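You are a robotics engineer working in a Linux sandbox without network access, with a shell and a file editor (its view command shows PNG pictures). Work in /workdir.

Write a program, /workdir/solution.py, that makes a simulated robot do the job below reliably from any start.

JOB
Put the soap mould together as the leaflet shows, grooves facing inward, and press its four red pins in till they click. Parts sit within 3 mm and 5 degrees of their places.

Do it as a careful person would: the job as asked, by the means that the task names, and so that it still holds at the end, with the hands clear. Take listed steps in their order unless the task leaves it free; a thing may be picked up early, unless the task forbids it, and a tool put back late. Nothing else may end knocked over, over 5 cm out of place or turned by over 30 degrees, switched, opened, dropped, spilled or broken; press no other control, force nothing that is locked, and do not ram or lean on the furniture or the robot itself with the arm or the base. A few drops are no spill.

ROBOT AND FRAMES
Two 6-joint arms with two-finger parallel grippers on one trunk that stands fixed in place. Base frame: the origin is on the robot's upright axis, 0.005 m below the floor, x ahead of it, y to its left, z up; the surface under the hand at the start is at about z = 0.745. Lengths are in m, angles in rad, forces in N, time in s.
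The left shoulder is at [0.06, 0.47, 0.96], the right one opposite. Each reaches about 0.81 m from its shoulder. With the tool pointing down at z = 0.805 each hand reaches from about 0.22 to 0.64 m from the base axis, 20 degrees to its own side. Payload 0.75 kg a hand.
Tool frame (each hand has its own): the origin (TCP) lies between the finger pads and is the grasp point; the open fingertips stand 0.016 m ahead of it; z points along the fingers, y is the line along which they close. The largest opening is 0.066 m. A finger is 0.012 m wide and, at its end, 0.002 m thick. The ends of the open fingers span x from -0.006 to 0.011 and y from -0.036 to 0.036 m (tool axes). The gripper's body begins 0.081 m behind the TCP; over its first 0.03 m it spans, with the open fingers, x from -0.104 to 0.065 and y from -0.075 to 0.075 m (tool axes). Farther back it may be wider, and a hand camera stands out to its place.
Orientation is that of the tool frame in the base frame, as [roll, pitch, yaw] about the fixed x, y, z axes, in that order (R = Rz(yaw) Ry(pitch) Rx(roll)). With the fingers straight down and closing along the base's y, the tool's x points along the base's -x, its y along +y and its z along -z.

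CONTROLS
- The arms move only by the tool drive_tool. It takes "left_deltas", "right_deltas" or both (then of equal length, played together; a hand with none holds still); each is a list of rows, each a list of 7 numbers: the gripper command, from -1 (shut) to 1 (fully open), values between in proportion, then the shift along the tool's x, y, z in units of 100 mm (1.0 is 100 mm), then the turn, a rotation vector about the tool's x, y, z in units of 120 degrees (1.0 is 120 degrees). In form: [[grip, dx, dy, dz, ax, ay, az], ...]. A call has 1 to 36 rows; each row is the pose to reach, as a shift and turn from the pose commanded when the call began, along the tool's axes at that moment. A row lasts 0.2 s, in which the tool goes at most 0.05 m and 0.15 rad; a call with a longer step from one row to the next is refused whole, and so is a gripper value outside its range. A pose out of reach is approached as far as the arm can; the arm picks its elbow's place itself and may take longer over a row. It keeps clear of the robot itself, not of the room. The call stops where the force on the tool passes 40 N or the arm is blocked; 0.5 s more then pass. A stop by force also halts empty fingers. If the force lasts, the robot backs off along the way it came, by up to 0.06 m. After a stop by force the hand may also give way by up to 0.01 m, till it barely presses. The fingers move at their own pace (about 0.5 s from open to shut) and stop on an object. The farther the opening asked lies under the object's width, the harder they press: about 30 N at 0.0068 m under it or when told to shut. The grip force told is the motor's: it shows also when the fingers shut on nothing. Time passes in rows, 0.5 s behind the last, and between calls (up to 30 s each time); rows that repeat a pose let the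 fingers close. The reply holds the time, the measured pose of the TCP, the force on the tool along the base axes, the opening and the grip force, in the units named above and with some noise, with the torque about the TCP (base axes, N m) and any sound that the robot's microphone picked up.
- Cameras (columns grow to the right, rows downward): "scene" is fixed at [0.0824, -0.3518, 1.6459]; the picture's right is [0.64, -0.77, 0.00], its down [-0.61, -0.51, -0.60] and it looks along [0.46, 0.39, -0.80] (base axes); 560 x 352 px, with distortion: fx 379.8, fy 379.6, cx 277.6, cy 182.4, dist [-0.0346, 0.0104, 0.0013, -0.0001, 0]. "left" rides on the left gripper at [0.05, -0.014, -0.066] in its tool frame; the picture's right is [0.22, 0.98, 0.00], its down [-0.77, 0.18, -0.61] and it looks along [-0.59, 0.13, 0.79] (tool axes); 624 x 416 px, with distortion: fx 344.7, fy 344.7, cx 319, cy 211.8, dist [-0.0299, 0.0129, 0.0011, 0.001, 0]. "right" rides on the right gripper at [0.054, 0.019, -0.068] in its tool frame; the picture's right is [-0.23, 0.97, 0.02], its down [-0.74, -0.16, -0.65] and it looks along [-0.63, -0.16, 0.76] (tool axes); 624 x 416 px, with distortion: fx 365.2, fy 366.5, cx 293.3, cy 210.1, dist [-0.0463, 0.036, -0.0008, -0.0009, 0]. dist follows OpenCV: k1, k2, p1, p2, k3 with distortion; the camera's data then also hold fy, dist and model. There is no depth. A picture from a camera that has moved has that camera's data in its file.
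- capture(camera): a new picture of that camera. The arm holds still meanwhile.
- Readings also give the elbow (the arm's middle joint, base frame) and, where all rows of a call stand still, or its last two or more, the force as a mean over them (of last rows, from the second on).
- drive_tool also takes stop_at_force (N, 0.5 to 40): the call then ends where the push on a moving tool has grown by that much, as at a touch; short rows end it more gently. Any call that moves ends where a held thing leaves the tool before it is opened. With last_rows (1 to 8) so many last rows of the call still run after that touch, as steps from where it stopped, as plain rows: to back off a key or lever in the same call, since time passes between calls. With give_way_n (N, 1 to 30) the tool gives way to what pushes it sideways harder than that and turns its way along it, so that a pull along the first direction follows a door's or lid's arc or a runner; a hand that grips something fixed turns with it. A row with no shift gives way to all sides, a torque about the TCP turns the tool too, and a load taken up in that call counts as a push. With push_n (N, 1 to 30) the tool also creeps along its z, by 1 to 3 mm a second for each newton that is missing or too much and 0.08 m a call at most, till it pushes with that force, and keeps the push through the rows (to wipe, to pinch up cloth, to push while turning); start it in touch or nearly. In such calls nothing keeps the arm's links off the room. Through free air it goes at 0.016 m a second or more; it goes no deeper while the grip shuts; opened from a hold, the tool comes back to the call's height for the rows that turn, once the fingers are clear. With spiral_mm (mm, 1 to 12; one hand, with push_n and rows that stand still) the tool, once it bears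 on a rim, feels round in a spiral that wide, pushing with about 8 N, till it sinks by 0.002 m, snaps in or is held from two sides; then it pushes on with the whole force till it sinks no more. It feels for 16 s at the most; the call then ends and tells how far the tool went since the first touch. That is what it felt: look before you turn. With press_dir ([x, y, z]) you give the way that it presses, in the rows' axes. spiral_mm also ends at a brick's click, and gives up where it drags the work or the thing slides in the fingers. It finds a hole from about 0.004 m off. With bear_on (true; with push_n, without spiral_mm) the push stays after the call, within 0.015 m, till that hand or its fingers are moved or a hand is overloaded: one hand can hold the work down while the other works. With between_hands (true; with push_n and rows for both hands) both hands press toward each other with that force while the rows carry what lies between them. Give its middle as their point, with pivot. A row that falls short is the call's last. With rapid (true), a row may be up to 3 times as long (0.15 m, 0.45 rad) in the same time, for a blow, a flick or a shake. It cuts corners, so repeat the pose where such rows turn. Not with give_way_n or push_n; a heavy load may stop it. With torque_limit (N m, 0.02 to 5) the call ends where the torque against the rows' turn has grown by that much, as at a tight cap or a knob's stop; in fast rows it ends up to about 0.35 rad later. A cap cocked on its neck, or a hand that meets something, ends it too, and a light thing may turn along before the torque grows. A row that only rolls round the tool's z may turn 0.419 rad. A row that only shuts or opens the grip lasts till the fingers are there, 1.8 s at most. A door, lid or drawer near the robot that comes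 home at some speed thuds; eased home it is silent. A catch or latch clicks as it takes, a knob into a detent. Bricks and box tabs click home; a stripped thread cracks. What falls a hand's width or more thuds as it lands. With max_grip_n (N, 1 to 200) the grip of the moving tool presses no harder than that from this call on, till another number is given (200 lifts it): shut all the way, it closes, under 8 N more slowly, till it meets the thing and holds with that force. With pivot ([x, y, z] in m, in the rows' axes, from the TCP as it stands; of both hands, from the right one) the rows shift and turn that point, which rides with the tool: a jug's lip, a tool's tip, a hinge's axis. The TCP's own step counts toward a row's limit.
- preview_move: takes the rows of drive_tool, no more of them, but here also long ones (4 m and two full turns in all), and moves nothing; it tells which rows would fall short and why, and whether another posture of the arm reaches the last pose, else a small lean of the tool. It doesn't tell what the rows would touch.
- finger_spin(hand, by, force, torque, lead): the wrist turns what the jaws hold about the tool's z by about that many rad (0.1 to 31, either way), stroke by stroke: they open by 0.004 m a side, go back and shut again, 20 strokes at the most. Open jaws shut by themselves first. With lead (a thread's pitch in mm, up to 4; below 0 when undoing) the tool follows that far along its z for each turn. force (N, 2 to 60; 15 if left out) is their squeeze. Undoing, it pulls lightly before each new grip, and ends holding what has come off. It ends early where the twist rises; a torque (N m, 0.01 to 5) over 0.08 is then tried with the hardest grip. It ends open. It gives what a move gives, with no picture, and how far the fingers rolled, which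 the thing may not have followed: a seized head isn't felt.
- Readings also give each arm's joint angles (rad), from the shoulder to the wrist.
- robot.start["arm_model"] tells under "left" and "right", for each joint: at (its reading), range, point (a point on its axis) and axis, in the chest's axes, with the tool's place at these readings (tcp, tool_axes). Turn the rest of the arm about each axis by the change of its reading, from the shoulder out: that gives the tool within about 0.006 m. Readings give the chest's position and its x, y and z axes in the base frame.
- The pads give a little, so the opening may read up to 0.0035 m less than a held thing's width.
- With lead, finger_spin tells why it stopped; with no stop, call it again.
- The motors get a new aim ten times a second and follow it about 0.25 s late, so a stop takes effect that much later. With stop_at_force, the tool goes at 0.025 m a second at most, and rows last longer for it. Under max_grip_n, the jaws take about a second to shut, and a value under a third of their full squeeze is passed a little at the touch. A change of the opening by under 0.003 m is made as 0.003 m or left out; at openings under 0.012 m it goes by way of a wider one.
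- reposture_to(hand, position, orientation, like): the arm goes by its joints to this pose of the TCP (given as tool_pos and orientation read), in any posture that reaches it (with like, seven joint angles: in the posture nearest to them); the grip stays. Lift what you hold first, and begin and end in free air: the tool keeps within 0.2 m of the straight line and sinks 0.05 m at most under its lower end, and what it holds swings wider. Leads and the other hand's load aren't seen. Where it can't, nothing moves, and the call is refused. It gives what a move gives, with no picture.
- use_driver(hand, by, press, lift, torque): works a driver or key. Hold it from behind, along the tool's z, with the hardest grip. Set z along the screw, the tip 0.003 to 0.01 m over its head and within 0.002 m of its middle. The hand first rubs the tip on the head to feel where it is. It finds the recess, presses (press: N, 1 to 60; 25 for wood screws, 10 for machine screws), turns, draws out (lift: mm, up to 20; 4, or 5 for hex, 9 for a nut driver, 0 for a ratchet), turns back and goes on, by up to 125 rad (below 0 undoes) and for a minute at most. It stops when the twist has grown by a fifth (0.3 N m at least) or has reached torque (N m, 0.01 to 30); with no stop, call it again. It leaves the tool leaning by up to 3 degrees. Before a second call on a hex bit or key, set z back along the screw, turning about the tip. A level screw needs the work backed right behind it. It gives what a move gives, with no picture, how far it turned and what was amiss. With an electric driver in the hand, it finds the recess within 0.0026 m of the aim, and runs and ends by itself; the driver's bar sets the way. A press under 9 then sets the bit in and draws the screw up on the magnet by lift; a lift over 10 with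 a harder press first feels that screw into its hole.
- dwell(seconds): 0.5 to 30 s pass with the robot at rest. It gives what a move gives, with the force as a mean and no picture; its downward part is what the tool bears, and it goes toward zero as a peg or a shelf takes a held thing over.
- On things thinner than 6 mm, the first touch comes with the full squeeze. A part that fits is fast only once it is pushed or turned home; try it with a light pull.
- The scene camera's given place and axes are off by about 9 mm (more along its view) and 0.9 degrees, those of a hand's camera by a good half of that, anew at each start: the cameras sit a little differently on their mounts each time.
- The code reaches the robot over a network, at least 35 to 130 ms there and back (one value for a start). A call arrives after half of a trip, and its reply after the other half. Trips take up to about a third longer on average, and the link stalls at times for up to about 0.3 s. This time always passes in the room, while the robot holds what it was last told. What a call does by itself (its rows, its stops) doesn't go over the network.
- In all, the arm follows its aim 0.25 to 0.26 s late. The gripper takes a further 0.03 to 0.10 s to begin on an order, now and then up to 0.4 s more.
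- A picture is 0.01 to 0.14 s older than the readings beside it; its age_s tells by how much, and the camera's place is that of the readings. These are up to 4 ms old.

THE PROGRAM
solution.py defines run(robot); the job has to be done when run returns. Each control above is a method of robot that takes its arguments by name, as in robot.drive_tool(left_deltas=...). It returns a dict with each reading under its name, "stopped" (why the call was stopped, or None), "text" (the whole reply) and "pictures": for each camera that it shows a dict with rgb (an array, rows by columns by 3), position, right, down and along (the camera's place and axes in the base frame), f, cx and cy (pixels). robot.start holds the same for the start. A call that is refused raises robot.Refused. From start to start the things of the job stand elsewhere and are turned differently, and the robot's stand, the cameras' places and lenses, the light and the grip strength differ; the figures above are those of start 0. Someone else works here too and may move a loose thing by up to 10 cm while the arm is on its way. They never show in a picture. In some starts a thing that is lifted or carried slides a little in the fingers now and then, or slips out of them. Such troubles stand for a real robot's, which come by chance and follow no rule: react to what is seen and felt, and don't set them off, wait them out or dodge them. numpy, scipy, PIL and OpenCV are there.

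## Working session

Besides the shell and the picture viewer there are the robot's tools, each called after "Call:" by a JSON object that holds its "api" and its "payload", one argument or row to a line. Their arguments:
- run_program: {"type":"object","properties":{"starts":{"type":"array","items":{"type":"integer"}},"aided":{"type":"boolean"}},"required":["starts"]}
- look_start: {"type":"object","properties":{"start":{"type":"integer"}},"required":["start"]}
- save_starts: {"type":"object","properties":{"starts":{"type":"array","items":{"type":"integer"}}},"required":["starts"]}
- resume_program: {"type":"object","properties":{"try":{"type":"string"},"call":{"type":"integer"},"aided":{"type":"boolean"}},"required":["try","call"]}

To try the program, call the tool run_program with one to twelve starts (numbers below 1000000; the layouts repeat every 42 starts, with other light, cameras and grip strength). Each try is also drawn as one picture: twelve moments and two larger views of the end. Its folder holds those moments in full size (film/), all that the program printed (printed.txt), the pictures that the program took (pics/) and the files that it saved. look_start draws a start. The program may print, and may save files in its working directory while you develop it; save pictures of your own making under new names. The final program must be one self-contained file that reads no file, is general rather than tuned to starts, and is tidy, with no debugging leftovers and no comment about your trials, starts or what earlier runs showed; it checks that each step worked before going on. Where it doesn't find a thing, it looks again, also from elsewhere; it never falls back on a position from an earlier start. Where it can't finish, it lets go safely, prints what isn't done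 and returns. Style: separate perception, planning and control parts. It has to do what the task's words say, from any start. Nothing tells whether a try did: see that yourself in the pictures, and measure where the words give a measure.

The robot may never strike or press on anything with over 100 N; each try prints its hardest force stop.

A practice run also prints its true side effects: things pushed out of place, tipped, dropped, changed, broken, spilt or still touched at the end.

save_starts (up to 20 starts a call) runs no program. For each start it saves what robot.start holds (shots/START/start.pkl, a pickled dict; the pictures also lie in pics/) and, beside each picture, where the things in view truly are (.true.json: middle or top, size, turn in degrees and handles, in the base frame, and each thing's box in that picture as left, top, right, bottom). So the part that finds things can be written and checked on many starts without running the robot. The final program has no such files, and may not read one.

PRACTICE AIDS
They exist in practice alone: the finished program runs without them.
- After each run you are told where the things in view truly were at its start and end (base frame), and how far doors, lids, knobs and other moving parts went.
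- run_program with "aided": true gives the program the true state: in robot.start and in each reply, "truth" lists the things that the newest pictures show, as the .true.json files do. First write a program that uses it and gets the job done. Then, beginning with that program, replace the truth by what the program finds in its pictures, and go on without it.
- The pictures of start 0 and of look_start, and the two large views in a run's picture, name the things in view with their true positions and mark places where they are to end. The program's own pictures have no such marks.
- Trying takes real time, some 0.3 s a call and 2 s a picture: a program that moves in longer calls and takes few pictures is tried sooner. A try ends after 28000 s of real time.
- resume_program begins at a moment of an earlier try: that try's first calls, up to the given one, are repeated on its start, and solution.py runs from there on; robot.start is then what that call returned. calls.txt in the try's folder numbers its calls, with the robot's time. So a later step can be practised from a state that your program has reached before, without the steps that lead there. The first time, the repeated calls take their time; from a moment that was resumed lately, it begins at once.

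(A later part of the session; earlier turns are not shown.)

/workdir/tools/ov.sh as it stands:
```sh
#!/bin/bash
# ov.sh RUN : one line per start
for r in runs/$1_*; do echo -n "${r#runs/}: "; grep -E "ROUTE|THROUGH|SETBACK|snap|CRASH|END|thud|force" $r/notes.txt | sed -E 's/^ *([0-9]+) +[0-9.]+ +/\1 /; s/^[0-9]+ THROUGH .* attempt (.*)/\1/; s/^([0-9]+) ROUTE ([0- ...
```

Call:
{"api": "run_program", "payload": {
  "starts": [84,85,88,93,95,97,98,99,101,87,89,91],
  "aided": true
}}

```text
start 84: the program ran to its end; ended at 1543 s after 1111 calls; force stops 1, the hardest at 40 N; side effects: none; picture: runs/033_start84/film.png
truly, at the start (base frame, m): long mould wall middle [0.535, 0.209, 0.766], turned 4.0 degrees; short mould wall middle [0.575, 0.333, 0.766], turned -30.0 degrees; long mould wall middle [0.544, 0.25, 0.766], turned 1.0 degrees; short mould wall middle [0.667, 0.45, 0.766], turned -165.0 degrees; long divider middle [0.552, -0.195, 0.772], turned 165.0 degrees; long divider middle [0.544, -0.223, 0.772], turned 165.0 degrees; short divider middle [0.536, -0.251, 0.772], turned 165.0 degrees; short divider middle [0.529, -0.278, 0.772], turned 165.0 degrees; short divider middle [0.521, -0.306, 0.772], turned 165.0 degrees; short divider middle [0.514, -0.334, 0.772], turned 165.0 degrees; locking pin middle [0.361, 0.232, 0.752], turned -144.0 degrees; locking pin middle [0.392, -0.185, 0.752], turned 157.0 degrees; locking pin middle [0.387, -0.024, 0.752], turned 135.0 degrees; locking pin middle [0.393, -0.276, 0.752], turned -155.0 degrees; pin block middle [0.356, 0.028, 0.761], turned -96.0 degrees; mould base middle [0.535, 0.008, 0.756], turned -92.0 degrees
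truly, at the end (base frame, m): long mould wall middle [0.453, 0.011, 0.783], turned -92.0 degrees; short mould wall middle [0.541, 0.122, 0.783], turned 178.0 degrees; long mould wall middle [0.619, 0.005, 0.783], turned 88.0 degrees; short mould wall middle [0.531, -0.106, 0.783], turned -2.0 degrees; long divider middle [0.511, 0.009, 0.786], turned -93.0 degrees; long divider middle [0.562, 0.007, 0.786], turned -93.0 degrees; short divider middle [0.539, 0.073, 0.786], turned -2.0 degrees; short divider middle [0.535, -0.013, 0.786], turned 178.0 degrees; short divider middle [0.533, -0.056, 0.786], turned 178.0 degrees; short divider middle [0.538, 0.029, 0.786], turned -2.0 degrees; locking pin middle [0.623, 0.119, 0.788], turned 166.0 degrees; locking pin middle [0.613, -0.109, 0.788], turned -120.0 degrees; locking pin middle [0.458, 0.126, 0.788], turned -167.0 degrees; locking pin middle [0.448, -0.102, 0.788], turned -117.0 degrees; divider holder middle [0.533, -0.264, 0.755], turned -105.0 degrees
Setback: the short divider is not where it was.
The mould is put together and its pins are pressed home.

start 85: the program ran to its end; ended at 1561 s after 1264 calls; force stops 0; side effects: none; picture: runs/033_start85/film.png
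truly, at the start (base frame, m): long mould wall middle [0.505, 0.208, 0.758], turned -15.0 degrees; short mould wall middle [0.614, 0.272, 0.758], turned -8.0 degrees; long mould wall middle [0.537, 0.251, 0.758], turned -9.0 degrees; short mould wall middle [0.688, 0.397, 0.758], turned 97.0 degrees; long divider middle [0.504, -0.226, 0.764], turned -157.0 degrees; long divider middle [0.515, -0.252, 0.764], turned -157.0 degrees; short divider middle [0.526, -0.278, 0.764], turned -157.0 degrees; short divider middle [0.537, -0.304, 0.764], turned -157.0 degrees; short divider middle [0.549, -0.33, 0.764], turned -157.0 degrees; short divider middle [0.56, -0.356, 0.764], turned -157.0 degrees; locking pin middle [0.534, 0.355, 0.745], turned -13.0 degrees; locking pin middle [0.359, -0.139, 0.745], turned -168.0 degrees; locking pin middle [0.365, 0.128, 0.745], turned -149.0 degrees; locking pin middle [0.383, -0.221, 0.745], turned 139.0 degrees; pin block middle [0.368, 0.006, 0.753], turned -106.0 degrees; divider holder middle [0.532, -0.291, 0.747], turned -67.0 degrees
truly, at the end (base frame, m): long mould wall middle [0.601, -0.02, 0.775], turned 83.0 degrees; short mould wall middle [0.508, -0.122, 0.775], turned -7.0 degrees; long mould wall middle [0.441, -0.002, 0.775], turned -97.0 degrees; short mould wall middle [0.535, 0.1, 0.775], turned 173.0 degrees; long divider middle [0.547, -0.014, 0.777], turned -97.0 degrees; long divider middle [0.497, -0.008, 0.777], turned -97.0 degrees; short divider middle [0.519, -0.032, 0.777], turned 173.0 degrees; short divider middle [0.514, -0.074, 0.777], turned 173.0 degrees; short divider middle [0.525, 0.01, 0.777], turned -7.0 degrees; short divider middle [0.529, 0.052, 0.777], turned -7.0 degrees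; locking pin middle [0.454, 0.11, 0.78], turned -159.0 degrees; locking pin middle [0.427, -0.112, 0.779], turned -87.0 degrees; locking pin middle [0.615, 0.09, 0.779], turned 117.0 degrees; locking pin middle [0.588, -0.132, 0.779], turned -176.0 degrees; divider holder middle [0.533, -0.291, 0.747], turned -66.0 degrees
The mould is put together and its pins are pressed home.

start 88: the program ran to its end; ended at 1480 s after 1064 calls; force stops 0; side effects: none; picture: runs/033_start88/film.png
truly, at the start (base frame, m): long mould wall middle [0.487, 0.187, 0.764], turned -14.0 degrees; short mould wall middle [0.556, 0.275, 0.764], turned -16.0 degrees; long mould wall middle [0.536, 0.244, 0.764], turned 165.0 degrees; short mould wall middle [0.526, 0.41, 0.764], turned 106.0 degrees; long divider middle [0.522, -0.264, 0.77], turned 2.0 degrees; long divider middle [0.523, -0.292, 0.77], turned -178.0 degrees; short divider middle [0.524, -0.32, 0.77], turned -178.0 degrees; short divider middle [0.525, -0.348, 0.77], turned -178.0 degrees; short divider middle [0.526, -0.376, 0.77], turned -178.0 degrees; short divider middle [0.527, -0.405, 0.77], turned -178.0 degrees; locking pin middle [0.378, 0.099, 0.751], turned -159.0 degrees; locking pin middle [0.319, -0.062, 0.751], turned 4.0 degrees; locking pin middle [0.301, -0.146, 0.751], turned -149.0 degrees; locking pin middle [0.348, -0.224, 0.751], turned -66.0 degrees; pin block middle [0.329, 0.031, 0.759], turned -94.0 degrees; mould base middle [0.5, -0.017, 0.754], turned -99.0 degrees
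truly, at the end (base frame, m): long mould wall middle [0.421, -0.006, 0.781], turned -99.0 degrees; short mould wall middle [0.484, -0.128, 0.781], turned -8.0 degrees; long mould wall middle [0.581, -0.029, 0.781], turned 81.0 degrees; short mould wall middle [0.518, 0.093, 0.781], turned 172.0 degrees; long divider middle [0.526, -0.021, 0.783], turned 81.0 degrees; long divider middle [0.477, -0.014, 0.783], turned -99.0 degrees; short divider middle [0.498, -0.038, 0.783], turned 172.0 degrees; short divider middle [0.491, -0.08, 0.783], turned -8.0 degrees; short divider middle [0.511, 0.045, 0.783], turned 172.0 degrees; short divider middle [0.504, 0.004, 0.783], turned 172.0 degrees; locking pin middle [0.597, 0.082, 0.785], turned 114.0 degrees; locking pin middle [0.437, 0.106, 0.785], turned 108.0 degrees; locking pin middle [0.564, -0.14, 0.785], turned -110.0 degrees; locking pin middle [0.404, -0.116, 0.785], turned 129.0 degrees; divider holder middle [0.525, -0.336, 0.753], turned -89.0 degrees; pin block middle [0.322, 0.066, 0.759], turned -98.0 degrees
Setback: the right arm was stopped on its way.
The mould is put together and its pins are pressed home.

start 93: the program ran to its end; ended at 2028 s after 1553 calls; force stops 1, the hardest at 40 N; side effects: none; picture: runs/033_start93/film.png
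truly, at the start (base frame, m): long mould wall middle [0.493, 0.2, 0.769], turned -2.0 degrees; short mould wall middle [0.421, 0.311, 0.769], turned 2.0 degrees; long mould wall middle [0.489, 0.236, 0.769], turned -3.0 degrees; short mould wall middle [0.608, 0.439, 0.769], turned -113.0 degrees; long divider middle [0.516, -0.257, 0.775], turned -164.0 degrees; long divider middle [0.524, -0.284, 0.775], turned -164.0 degrees; short divider middle [0.531, -0.311, 0.775], turned 15.0 degrees; short divider middle [0.539, -0.338, 0.775], turned -164.0 degrees; short divider middle [0.546, -0.365, 0.775], turned -164.0 degrees; short divider middle [0.554, -0.392, 0.775], turned 16.0 degrees; locking pin middle [0.313, 0.02, 0.756], turned 136.0 degrees; locking pin middle [0.321, 0.179, 0.756], turned 105.0 degrees; locking pin middle [0.369, 0.084, 0.756], turned 165.0 degrees; locking pin middle [0.333, -0.133, 0.756], turned -76.0 degrees; pin block middle [0.347, -0.02, 0.765], turned -88.0 degrees; mould base middle [0.534, -0.02, 0.76], turned -100.0 degrees
truly, at the end (base frame, m): long mould wall middle [0.455, -0.005, 0.786], turned -100.0 degrees; short mould wall middle [0.554, 0.09, 0.786], turned 170.0 degrees; long mould wall middle [0.613, -0.034, 0.786], turned 80.0 degrees; short mould wall middle [0.514, -0.129, 0.786], turned -10.0 degrees; long divider middle [0.559, -0.024, 0.788], turned -100.0 degrees; long divider middle [0.51, -0.015, 0.788], turned -100.0 degrees; short divider middle [0.546, 0.042, 0.788], turned -10.0 degrees; short divider middle [0.531, -0.04, 0.788], turned -10.0 degrees; short divider middle [0.538, 0.001, 0.788], turned 170.0 degrees; short divider middle [0.523, -0.082, 0.788], turned -10.0 degrees; locking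 pin middle [0.435, -0.115, 0.79], turned -60.0 degrees; locking pin middle [0.632, 0.075, 0.79], turned 119.0 degrees; locking pin middle [0.474, 0.104, 0.79], turned 33.0 degrees; locking pin middle [0.593, -0.143, 0.79], turned -126.0 degrees; divider holder middle [0.534, -0.323, 0.758], turned -75.0 degrees
Setback: the long wall does not sit in its place.
Setback: the long wall does not sit in its place.
Setback: the left hand met something.
Setback: the pin has slid too far in the fingers.
Setback: the long divider is not where it was.
The mould is put together and its pins are pressed home.

start 95: the program ran to its end; ended at 2186 s after 1642 calls; force stops 0; side effects: none; picture: runs/033_start95/film.png
truly, at the start (base frame, m): long mould wall middle [0.479, 0.363, 0.761], turned 1.0 degrees; short mould wall middle [0.43, 0.2, 0.761], turned -171.0 degrees; long mould wall middle [0.566, 0.457, 0.761], turned -176.0 degrees; short mould wall middle [0.486, 0.275, 0.761], turned 5.0 degrees; long divider middle [0.509, -0.2, 0.767], turned -167.0 degrees; long divider middle [0.515, -0.228, 0.767], turned -167.0 degrees; short divider middle [0.522, -0.255, 0.767], turned -167.0 degrees; short divider middle [0.528, -0.283, 0.767], turned -167.0 degrees; short divider middle [0.534, -0.311, 0.767], turned 13.0 degrees; short divider middle [0.54, -0.339, 0.767], turned -167.0 degrees; locking pin middle [0.367, 0.11, 0.747], turned -133.0 degrees; locking pin middle [0.334, -0.133, 0.747], turned 154.0 degrees; locking pin middle [0.312, -0.222, 0.747], turned 153.0 degrees; locking pin middle [0.37, -0.278, 0.747], turned 105.0 degrees; divider holder middle [0.525, -0.269, 0.75], turned -77.0 degrees; pin block middle [0.321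, 0.012, 0.756], turned -89.0 degrees
truly, at the end (base frame, m): long mould wall middle [0.596, 0.035, 0.778], turned 98.0 degrees; short mould wall middle [0.53, -0.088, 0.778], turned 8.0 degrees; long mould wall middle [0.433, 0.013, 0.778], turned -82.0 degrees; short mould wall middle [0.5, 0.136, 0.778], turned -172.0 degrees; long divider middle [0.54, 0.027, 0.781], turned -82.0 degrees; long divider middle [0.49, 0.02, 0.781], turned -82.0 degrees; short divider middle [0.507, 0.088, 0.781], turned 8.0 degrees; short divider middle [0.518, 0.003, 0.781], turned -172.0 degrees; short divider middle [0.513, 0.044, 0.781], turned 8.0 degrees; short divider middle [0.524, -0.04, 0.781], turned -172.0 degrees; locking pin middle [0.58, 0.147, 0.783], turned 82.0 degrees; locking pin middle [0.61, -0.078, 0.783], turned -124.0 degrees; locking pin middle [0.418, 0.125, 0.783], turned -85.0 degrees; locking pin middle [0.448, -0.099, 0.783], turned -176.0 degrees; divider holder middle [0.525, -0.271, 0.75], turned -77.0 degrees
Setback: the long wall does not sit in its place.
Setback: the short wall does not drop home.
Setback: the short wall does not drop home.
Setback: the short wall does not drop home.
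Setback: the pin does not go in.
Setback: the long divider does not sit in its place.
The mould is put together and its pins are pressed home.

start 97: the program ran to its end; ended at 1507 s after 1153 calls; force stops 0; side effects: none; picture: runs/033_start97/film.png
truly, at the start (base frame, m): long mould wall middle [0.548, 0.304, 0.762], turned -2.0 degrees; short mould wall middle [0.53, 0.254, 0.762], turned -1.0 degrees; long mould wall middle [0.536, 0.196, 0.762], turned 0.0 degrees; short mould wall middle [0.489, 0.395, 0.762], turned 154.0 degrees; long divider middle [0.46, -0.259, 0.768], turned -168.0 degrees; long divider middle [0.466, -0.288, 0.768], turned -168.0 degrees; short divider middle [0.472, -0.317, 0.768], turned -168.0 degrees; short divider middle [0.478, -0.346, 0.768], turned -168.0 degrees; short divider middle [0.484, -0.375, 0.768], turned -168.0 degrees; short divider middle [0.49, -0.405, 0.768], turned -168.0 degrees; locking pin middle [0.361, 0.203, 0.747], turned -152.0 degrees; locking pin middle [0.363, -0.191, 0.747], turned 142.0 degrees; locking pin middle [0.335, 0.116, 0.747], turned 118.0 degrees; locking pin middle [0.311, -0.031, 0.747], turned 154.0 degrees; pin block middle [0.35, 0.012, 0.757], turned -92.0 degrees; mould base middle [0.535, -0.006, 0.751], turned -101.0 degrees
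truly, at the end (base frame, m): long mould wall middle [0.62, -0.022, 0.779], turned 79.0 degrees; short mould wall middle [0.514, -0.122, 0.779], turned -11.0 degrees; long mould wall middle [0.452, 0.011, 0.779], turned -101.0 degrees; short mould wall middle [0.558, 0.11, 0.779], turned 169.0 degrees; long divider middle [0.511, -0.001, 0.782], turned 79.0 degrees; long divider middle [0.562, -0.011, 0.782], turned 79.0 degrees; short divider middle [0.548, 0.06, 0.782], turned 169.0 degrees; short divider middle [0.54, 0.016, 0.782], turned 169.0 degrees; short divider middle [0.524, -0.072, 0.782], turned -11.0 degrees; short divider middle [0.533, -0.028, 0.782], turned -11.0 degrees; locking pin middle [0.641, 0.094, 0.784], turned 115.0 degrees; locking pin middle [0.429, -0.106, 0.784], turned -91.0 degrees; locking pin middle [0.597, -0.138, 0.784], turned 113.0 degrees; locking pin middle [0.473, 0.126, 0.784], turned 176.0 degrees; divider holder middle [0.475, -0.331, 0.75], turned -78.0 degrees
Setback: the long divider does not sit in its place.
The mould is put together and its pins are pressed home.

start 98: the program ran to its end; ended at 1566 s after 1111 calls; force stops 0; side effects: none; picture: runs/033_start98/film.png
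truly, at the start (base frame, m): long mould wall middle [0.494, 0.453, 0.762], turned -178.0 degrees; short mould wall middle [0.487, 0.51, 0.762], turned 1.0 degrees; long mould wall middle [0.532, 0.34, 0.762], turned 7.0 degrees; short mould wall middle [0.436, 0.41, 0.762], turned -175.0 degrees; long divider middle [0.614, -0.111, 0.768], turned 156.0 degrees; long divider middle [0.602, -0.138, 0.768], turned 156.0 degrees; short divider middle [0.59, -0.165, 0.768], turned 156.0 degrees; short divider middle [0.579, -0.191, 0.768], turned 156.0 degrees; short divider middle [0.567, -0.218, 0.768], turned 156.0 degrees; short divider middle [0.555, -0.244, 0.768], turned 156.0 degrees; locking pin middle [0.324, -0.043, 0.748], turned 143.0 degrees; locking pin middle [0.417, -0.19, 0.748], turned -103.0 degrees; locking pin middle [0.353, 0.329, 0.748], turned 159.0 degrees; locking pin middle [0.363, 0.234, 0.748], turned 68.0 degrees; pin block middle [0.355, 0.092, 0.757], turned -88.0 degrees; mould base middle [0.52, 0.099, 0.752], turned -88.0 degrees
truly, at the end (base frame, m): long mould wall middle [0.437, 0.094, 0.779], turned -88.0 degrees; short mould wall middle [0.515, 0.214, 0.779], turned -178.0 degrees; long mould wall middle [0.604, 0.102, 0.779], turned 92.0 degrees; short mould wall middle [0.525, -0.017, 0.779], turned 2.0 degrees; long divider middle [0.495, 0.097, 0.782], turned -88.0 degrees; long divider middle [0.546, 0.099, 0.782], turned -88.0 degrees; short divider middle [0.52, 0.12, 0.782], turned 2.0 degrees; short divider middle [0.521, 0.077, 0.782], turned 2.0 degrees; short divider middle [0.524, 0.032, 0.782], turned 2.0 degrees; short divider middle [0.518, 0.164, 0.782], turned 2.0 degrees; locking pin middle [0.608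, -0.013, 0.784], turned -101.0 degrees; locking pin middle [0.441, -0.02, 0.784], turned 168.0 degrees; locking pin middle [0.432, 0.21, 0.784], turned 82.0 degrees; locking pin middle [0.598, 0.217, 0.784], turned 112.0 degrees; pin block middle [0.355, 0.092, 0.757], turned -88.0 degrees; divider holder middle [0.583, -0.179, 0.75], turned -114.0 degrees
Setback: the long wall slipped out of the left hand.
Setback: the long wall does not sit in its place.
The mould is put together and its pins are pressed home.

start 99: the program ran to its end; ended at 1212 s after 662 calls; force stops 0; side effects: none; picture: runs/033_start99/film.png
truly, at the start (base frame, m): long mould wall middle [0.442, 0.136, 0.757], turned -12.0 degrees; short mould wall middle [0.439, 0.254, 0.757], turned -179.0 degrees; long mould wall middle [0.659, 0.182, 0.757], turned -14.0 degrees; short mould wall middle [0.612, 0.276, 0.757], turned -10.0 degrees; long divider middle [0.379, -0.3, 0.763], turned -162.0 degrees; long divider middle [0.388, -0.326, 0.763], turned -162.0 degrees; short divider middle [0.396, -0.353, 0.763], turned -162.0 degrees; short divider middle [0.405, -0.38, 0.763], turned -162.0 degrees; short divider middle [0.414, -0.407, 0.763], turned 18.0 degrees; short divider middle [0.423, -0.434, 0.763], turned -162.0 degrees; locking pin middle [0.255, 0.066, 0.744], turned 127.0 degrees; locking pin middle [0.428, 0.201, 0.744], turned -128.0 degrees; locking pin middle [0.225, -0.271, 0.744], turned -158.0 degrees; locking pin middle [0.298, 0.119, 0.744], turned -81.0 degrees; divider holder middle [0.401, -0.367, 0.746], turned -72.0 degrees; pin block middle [0.27, -0.011, 0.754], turned -104.0 degrees
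truly, at the end (base frame, m): long mould wall middle [0.509, -0.069, 0.774], turned 76.0 degrees; short mould wall middle [0.457, 0.059, 0.774], turned 166.0 degrees; long mould wall middle [0.352, -0.031, 0.774], turned -104.0 degrees; short mould wall middle [0.404, -0.159, 0.774], turned -14.0 degrees; long divider middle [0.379, -0.3, 0.763], turned -162.0 degrees; long divider middle [0.388, -0.326, 0.763], turned -162.0 degrees; short divider middle [0.396, -0.353, 0.763], turned -162.0 degrees; short divider middle [0.405, -0.38, 0.763], turned -162.0 degrees; short divider middle [0.414, -0.407, 0.763], turned 18.0 degrees; short divider middle [0.423, -0.434, 0.763], turned -162.0 degrees; locking pin middle [0.255, 0.067, 0.744], turned 125.0 degrees; locking pin middle [0.536, 0.039, 0.779], turned 116.0 degrees; locking pin middle [0.225, -0.271, 0.744], turned -158.0 degrees; divider holder middle [0.401, -0.367, 0.746], turned -72.0 degrees
Setback: the left hand met something.
Setback: the left hand met something.
Setback: there is no way to put in a pin.
Setback: there is no way to put in a pin.
Setback: the right hand met something.
Setback: the right hand met something.
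Not done: 2 of the pins are not in place.
Not done: 2 of the long dividers are not in place.
Not done: 4 of the short dividers are not in place.

start 101: the program ran to its end; ended at 1685 s after 1196 calls; force stops 0; side effects: none; picture: runs/033_start101/film.png
truly, at the start (base frame, m): long mould wall middle [0.439, 0.421, 0.752], turned -2.0 degrees; short mould wall middle [0.393, 0.224, 0.752], turned 13.0 degrees; long mould wall middle [0.385, 0.283, 0.752], turned 10.0 degrees; short mould wall middle [0.367, 0.339, 0.752], turned 5.0 degrees; long divider middle [0.511, -0.203, 0.758], turned -146.0 degrees; long divider middle [0.514, -0.235, 0.758], turned 33.0 degrees; short divider middle [0.543, -0.25, 0.758], turned -146.0 degrees; short divider middle [0.559, -0.273, 0.758], turned -146.0 degrees; short divider middle [0.575, -0.297, 0.758], turned -146.0 degrees; short divider middle [0.591, -0.32, 0.758], turned -146.0 degrees; locking pin middle [0.271, 0.146, 0.738], turned 106.0 degrees; locking pin middle [0.333, -0.189, 0.738], turned -176.0 degrees; locking pin middle [0.294, -0.116, 0.738], turned 168.0 degrees; locking pin middle [0.476, 0.191, 0.738], turned -84.0 degrees; pin block middle [0.302, 0.0, 0.747], turned -78.0 degrees; mould base middle [0.458, 0.015, 0.742], turned -80.0 degrees
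truly, at the end (base frame, m): long mould wall middle [0.378, 0.002, 0.769], turned -80.0 degrees; short mould wall middle [0.478, -0.096, 0.769], turned 10.0 degrees; long mould wall middle [0.539, 0.03, 0.769], turned 100.0 degrees; short mould wall middle [0.44, 0.127, 0.769], turned -170.0 degrees; long divider middle [0.484, 0.02, 0.771], turned -80.0 degrees; long divider middle [0.435, 0.012, 0.771], turned 100.0 degrees; short divider middle [0.47, -0.047, 0.771], turned -170.0 degrees; short divider middle [0.456, 0.037, 0.771], turned -170.0 degrees; short divider middle [0.485, -0.165, 0.751], turned 154.0 degrees; short divider middle [0.463, -0.005, 0.771], turned -170.0 degrees; locking pin middle [0.359, 0.112, 0.773], turned 66.0 degrees; locking pin middle [0.398, -0.11, 0.773], turned -82.0 degrees; locking pin middle [0.558, -0.082, 0.773], turned 176.0 degrees; locking pin middle [0.52, 0.14, 0.773], turned 127.0 degrees; divider holder middle [0.55, -0.261, 0.74], turned -56.0 degrees
Setback: the short divider slipped out of the right hand.
Setback: there is no way to put in a short divider.
Setback: there is no way to put in a short divider.
Setback: there is no way to put in a short divider.
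Setback: there is no way to put in a short divider.
Not done: 1 of the short dividers are not in place.

start 87: the program ran to its end; ended at 1511 s after 1164 calls; force stops 0; side effects: none; picture: runs/033_start87/film.png
truly, at the start (base frame, m): long mould wall middle [0.557, 0.395, 0.766], turned 19.0 degrees; short mould wall middle [0.418, 0.311, 0.766], turned 14.0 degrees; long mould wall middle [0.521, 0.269, 0.766], turned 9.0 degrees; short mould wall middle [0.487, 0.466, 0.766], turned 6.0 degrees; long divider middle [0.563, -0.203, 0.772], turned -166.0 degrees; long divider middle [0.57, -0.231, 0.772], turned -166.0 degrees; short divider middle [0.577, -0.259, 0.772], turned -166.0 degrees; short divider middle [0.584, -0.288, 0.772], turned -166.0 degrees; short divider middle [0.591, -0.316, 0.772], turned -166.0 degrees; short divider middle [0.598, -0.344, 0.772], turned -166.0 degrees; locking pin middle [0.356, 0.192, 0.752], turned 93.0 degrees; locking pin middle [0.387, 0.224, 0.752], turned 53.0 degrees; locking pin middle [0.407, -0.258, 0.752], turned -147.0 degrees; locking pin middle [0.405, -0.089, 0.752], turned 94.0 degrees; pin block middle [0.363, -0.016, 0.761], turned -80.0 degrees; mould base middle [0.537, 0.009, 0.756], turned -72.0 degrees
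truly, at the end (base frame, m): long mould wall middle [0.46, -0.016, 0.783], turned -73.0 degrees; short mould wall middle [0.574, -0.101, 0.783], turned 17.0 degrees; long mould wall middle [0.619, 0.034, 0.783], turned 107.0 degrees; short mould wall middle [0.505, 0.119, 0.783], turned -163.0 degrees; long divider middle [0.515, 0.001, 0.786], turned -73.0 degrees; long divider middle [0.564, 0.017, 0.786], turned -73.0 degrees; short divider middle [0.534, 0.03, 0.786], turned -163.0 degrees; short divider middle [0.547, -0.012, 0.786], turned -163.0 degrees; short divider middle [0.521, 0.071, 0.786], turned 17.0 degrees; short divider middle [0.559, -0.054, 0.786], turned -163.0 degrees; locking pin middle [0.584, 0.143, 0.788], turned 119.0 degrees; locking pin middle [0.425, 0.094, 0.788], turned 49.0 degrees; locking pin middle [0.653, -0.077, 0.788], turned -108.0 degrees; locking pin middle [0.493, -0.126, 0.788], turned -71.0 degrees; divider holder middle [0.582, -0.28, 0.754], turned -76.0 degrees
Setback: the right hand met something.
The mould is put together and its pins are pressed home.

start 89: the program ran to its end; ended at 1634 s after 1206 calls; force stops 1, the hardest at 40 N; side effects: none; picture: runs/033_start89/film.png
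truly, at the start (base frame, m): long mould wall middle [0.555, 0.402, 0.763], turned 161.0 degrees; short mould wall middle [0.631, 0.137, 0.763], turned 156.0 degrees; long mould wall middle [0.581, 0.212, 0.763], turned -3.0 degrees; short mould wall middle [0.64, 0.28, 0.763], turned 152.0 degrees; long divider middle [0.523, -0.255, 0.77], turned -45.0 degrees; long divider middle [0.502, -0.276, 0.77], turned 135.0 degrees; short divider middle [0.482, -0.297, 0.77], turned 135.0 degrees; short divider middle [0.461, -0.317, 0.77], turned 135.0 degrees; short divider middle [0.44, -0.338, 0.77], turned 135.0 degrees; short divider middle [0.419, -0.359, 0.77], turned -44.0 degrees; locking pin middle [0.301, -0.061, 0.749], turned 127.0 degrees; locking pin middle [0.399, 0.199, 0.749], turned -110.0 degrees; locking pin middle [0.303, -0.163, 0.75], turned 118.0 degrees; locking pin middle [0.309, -0.275, 0.75], turned -138.0 degrees; divider holder middle [0.471, -0.307, 0.752], turned -135.0 degrees; pin block middle [0.336, -0.039, 0.759], turned -100.0 degrees
truly, at the end (base frame, m): long mould wall middle [0.587, -0.042, 0.781], turned 76.0 degrees; short mould wall middle [0.478, -0.134, 0.781], turned -14.0 degrees; long mould wall middle [0.424, -0.001, 0.781], turned -104.0 degrees; short mould wall middle [0.534, 0.092, 0.781], turned 166.0 degrees; long divider middle [0.481, -0.016, 0.784], turned -104.0 degrees; long divider middle [0.532, -0.028, 0.784], turned -104.0 degrees; short divider middle [0.49, -0.085, 0.784], turned -14.0 degrees; short divider middle [0.501, -0.043, 0.784], turned -14.0 degrees; short divider middle [0.511, -0.001, 0.784], turned -14.0 degrees; short divider middle [0.522, 0.043, 0.784], turned 166.0 degrees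; locking pin middle [0.559, -0.155, 0.786], turned -96.0 degrees; locking pin middle [0.616, 0.072, 0.786], turned 101.0 degrees; locking pin middle [0.452, 0.113, 0.786], turned -164.0 degrees; locking pin middle [0.395, -0.114, 0.786], turned -74.0 degrees; divider holder middle [0.473, -0.311, 0.752], turned -134.0 degrees
Setback: the right arm was stopped on its way.
Setback: the long wall does not sit in its place.
Setback: the long wall does not sit in its place.
The mould is put together and its pins are pressed home.

start 91: the program ran to its end; ended at 1714 s after 1200 calls; force stops 0; side effects: none; picture: runs/033_start91/film.png
truly, at the start (base frame, m): long mould wall middle [0.485, 0.362, 0.77], turned -4.0 degrees; short mould wall middle [0.481, 0.254, 0.77], turned 14.0 degrees; long mould wall middle [0.485, 0.308, 0.77], turned 3.0 degrees; short mould wall middle [0.561, 0.524, 0.77], turned 76.0 degrees; long divider middle [0.536, -0.181, 0.776], turned 143.0 degrees; long divider middle [0.518, -0.205, 0.776], turned 143.0 degrees; short divider middle [0.5, -0.228, 0.776], turned 143.0 degrees; short divider middle [0.482, -0.252, 0.776], turned 143.0 degrees; short divider middle [0.465, -0.275, 0.776], turned 143.0 degrees; short divider middle [0.447, -0.299, 0.776], turned 143.0 degrees; locking pin middle [0.311, 0.294, 0.756], turned -72.0 degrees; locking pin middle [0.313, 0.195, 0.756], turned -162.0 degrees; locking pin middle [0.326, -0.039, 0.756], turned -70.0 degrees; locking pin middle [0.369, -0.183, 0.756], turned -138.0 degrees; pin block middle [0.313, 0.059, 0.765], turned -91.0 degrees; mould base middle [0.478, 0.057, 0.76], turned -91.0 degrees
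truly, at the end (base frame, m): long mould wall middle [0.564, 0.055, 0.788], turned 89.0 degrees; short mould wall middle [0.481, 0.173, 0.788], turned 179.0 degrees; long mould wall middle [0.394, 0.057, 0.788], turned -91.0 degrees; short mould wall middle [0.477, -0.06, 0.788], turned -1.0 degrees; long divider middle [0.453, 0.057, 0.79], turned -91.0 degrees; long divider middle [0.505, 0.056, 0.79], turned -91.0 degrees; short divider middle [0.478, -0.01, 0.79], turned 179.0 degrees; short divider middle [0.48, 0.123, 0.79], turned -1.0 degrees; short divider middle [0.479, 0.034, 0.79], turned -1.0 degrees; short divider middle [0.48, 0.078, 0.79], turned 179.0 degrees; locking pin middle [0.565, 0.172, 0.792], turned 97.0 degrees; locking pin middle [0.392, -0.059, 0.792], turned -139.0 degrees; locking pin middle [0.396, 0.175, 0.792], turned 9.0 degrees; locking pin middle [0.561, -0.062, 0.792], turned -118.0 degrees; divider holder middle [0.491, -0.241, 0.758], turned -127.0 degrees; pin block middle [0.291, 0.068, 0.765], turned -90.0 degrees
Setback: the long wall slipped out of the left hand.
Setback: the long wall does not sit in its place.
Setback: the pin cannot be made out in the left hand.
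The mould is put together and its pins are pressed home.
```

```bash
cd /workdir && tools/ov.sh 033 && df -h . | tail -1
```

```text
033_start101: |79 lw1L #0: 0 |122 lw0L #1: 0 |167 sw0L #1: 1 |238 sw5L > #0: 0 |356 pn0R #1: 0 * |417 pn1L #0: 0 * |481 pn1R #3: 0 * |545 pn4L _ |563 pn0L #2: 0 * |626 ld6R #0: 2 |713 ld1R #1: 0 |768 sd1R #2: [779 sd slipped out of the right hand] |835 sd1R #3: 0 0 |904 sd1R #1: 0 0 |970 sd1R #2: 0 0 [1026 no way to put in a sd] [1082 no way to put in a sd] [1138 no way to put in a sd] [1194 no way to put in a sd] 1196 END 339 2271 
033_start84: |80 lw13L > #0: 0 |139 lw0L #1: 0 |176 sw1L #1: 0 |239 sw5L > #0: 0 |312 pn0R #3: 0 * |370 pn0L #0: 0 * |438 pn4R _ |457 pn0R #1: 0 * |521 pn8R > #2: 0 * |597 ld4R #0: 0 |655 ld1R #1: 0 |715 sd1R #3: 0 0 |773 sd4R #2: 2 0 |875 sd6R > #0: 3 0 |995 sd6R [997 sd is not where it was] |1027 sd8R > #1: 0 0 1111 END 211 2065 
033_start85: |106 lw9L > #0: 0 |163 lw0L #1: 0 |209 sw6L #1: 0 |282 sw10L _ |300 sw5L > #0: 0 |401 pn0R #3: 0 * |455 pn0L #0: 0 * |516 pn0R #1: 0 * |571 pn4L #2: 0 * |641 ld7R #0: 4 |816 ld2R #1: 0 |871 sd1R #2: 1 0 |946 sd1R #3: 0 0 |1007 sd7R > #0: 3 3 0 |1128 sd9R > #1: 3 0 1264 END 193 2180 
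033_start87: |79 lw8L _ |98 lw2L #0: 0 |140 lw0L #1: 0 |184 sw0L #1: 0 |249 sw5L > #0: 1 |359 pn0L #0: 0 * |419 pn0R #3: 0 * |486 pn1L #2: 0 * |546 pn2R [552 right hand met something] |603 pn3R #1: 0 * |673 ld6R > #0: 0 |750 ld6R > #1: 0 |817 sd2R #3: 1 1 |911 sd6R #2: 1 0 |994 sd7R > #0: 0 0 |1072 sd8R #1: 1 0 1164 END 217 2058 
033_start88: |82 lw7L > [96 right arm was stopped on its way] > #0: 0 |148 lw0L #1: 0 |190 sw0L #1: 0 |262 sw8L > #0: 0 |358 pn0L #0: 0 * |417 pn0R #3: 0 * |477 pn0L #2: 0 * |541 pn1R #1: 0 * |603 ld2R #0: 0 |655 ld1R #1: 0 |713 sd1R #3: 0 0 |768 sd3R #2: 0 0 |823 sd6R > #1: 0 0 |900 sd6R > #0: 3 0 1064 END 200 2041 
033_start89: |79 lw7L > [91 right arm was stopped on its way] > #0: 0 [143 long wall does not sit in its place] |173 lw2R #0: 0 |214 lw0L #1: 1 [269 long wall does not sit in its place] |299 sw0L #1: 0 |352 sw6L > #0: 0 |468 pn1R #2: 0 * |533 pn2R #3: 0 * |601 pn3L #0: 0 (665 F) * |693 pn5R _ |711 pn0R #1: 0 * |779 ld1R #0: 1 |854 ld0R #1: 0 |908 sd0R #3: 0 0 |976 sd2R #2: 1 0 |1043 sd5R > #0: 0 0 |1117 sd6R > #1: 0 0 1206 END 250 2357 
033_start91: |79 lw3L [88 long wall slipped out of the left hand] |118 lw3L #0: 0 [155 long wall does not sit in its place] |185 lw3L #0: 0 |224 lw0L #1: 0 |274 sw0L #1: 0 |332 sw5L > #0: 1 |443 pn1R #1: 1 * |523 pn1L #2: 0 * |585 pn1L #0: 0 * |648 pn5L _ |666 pn0L #3: [686 pin unseen left hand] #3: 1 * |777 ld3R #0: 0 |829 ld1R #1: 0 |889 sd1R #3: 0 0 |950 sd5R > #0: 1 0 |1044 sd5R > #1: 0 0 |1118 sd5R > #2: 0 0 1200 END 267 2427 
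033_start93: |80 lw8L > #0: 0 [135 long wall does not sit in its place] |165 lw5R #0: 0 [212 long wall does not sit in its place] |242 lw6R #0: 0 |282 lw1L #1: 0 |323 sw0L #1: 0 |387 sw5L > #0: 1 |489 pn0R #1: 2 * |597 pn1L #0: 2 * |706 pn4R #3: 0 * |771 pn4L [777 left hand met something] |808 pn6L _ |829 pn0L #2: [844 pin has slid too far in the fingers] > > #2: 0 * |928 ld7R #0: 0 |993 ld2R [995 ld is not where it was] |1025 ld3R #1: 2 |1144 sd1R #3: 3 0 |1257 sd8R > #1: 0 0 |1335 sd8R > #0: 0 0 |1407 sd13R > > #2: 2 0 1553 END 300 2879 
033_start95: |107 lw6L #0: 0 |146 lw0L #1: 0 [184 long wall does not sit in its place] |214 sw0L #1: 1 [349 short wall does not drop home] [450 short wall does not drop home] [548 short wall does not drop home] |590 sw5L > #0: 0 |715 pn1R #3: [856 pin does not go in] #1: 0 * |912 pn1R #2: 0 * |981 pn1L #0: 0 * |1044 pn3R #3: 0 * |1103 ld6R > #0: 0 [1165 ld does not sit in its place] |1195 ld6R #1: 0 |1253 sd1R #2: 0 2 |1347 sd1R #3: 2 0 |1452 sd7R > #0: 1 0 |1548 sd7R > #1: 0 0 1642 END 381 2788 
033_start97: |80 lw8L > #0: 0 |139 lw0L #1: 0 |180 sw1L #1: 0 |243 sw7L > #0: 0 |322 pn1L #0: 0 * |394 pn1R #3: 0 * |454 pn5L > #1: 0 * |524 pn6R > #2: 0 * |596 ld5R #0: 0 [665 ld does not sit in its place] |695 ld2R #1: 0 |755 sd1R > #1: 0 4 1 4 |928 sd1R #3: 0 0 |993 sd6R > #0: 0 0 |1068 sd6R #2: 0 0 1153 END 229 2380 
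033_start98: |79 lw5L [89 long wall slipped out of the left hand] |119 lw6L #0: 0 [157 long wall does not sit in its place] |187 lw0L #1: 0 |224 sw0L #1: 0 |296 sw5L #0: 2 |417 pn0R #3: 0 * |475 pn0L #2: 0 * |534 pn2L #0: 0 * |597 pn3R #1: 0 * |650 ld6R > #0: 0 |719 ld9R > #1: 1 |792 sd5R > #2: 0 0 |860 sd5R > #0: 1 0 |941 sd6R > #1: 1 0 |1035 sd6R > #3: 0 0 1111 END 251 2138 
033_start99: |92 lw6L > #0: 0 |143 lw0L #1: 0 |182 sw0L #1: 0 [235 left hand met something] [271 left hand met something] |326 sw7L > #0: 0 |405 pn1L #0: 0 * |465 pn4L _ |480 pn0L #2: 0 * [534 no way to put in a pin] [562 no way to put in a pin] |598 pn1R [605 right hand met something] |652 pn6R [659 right hand met something] 662 END 290 1563 
/dev/vda        252G   38G   44G  47% /
```

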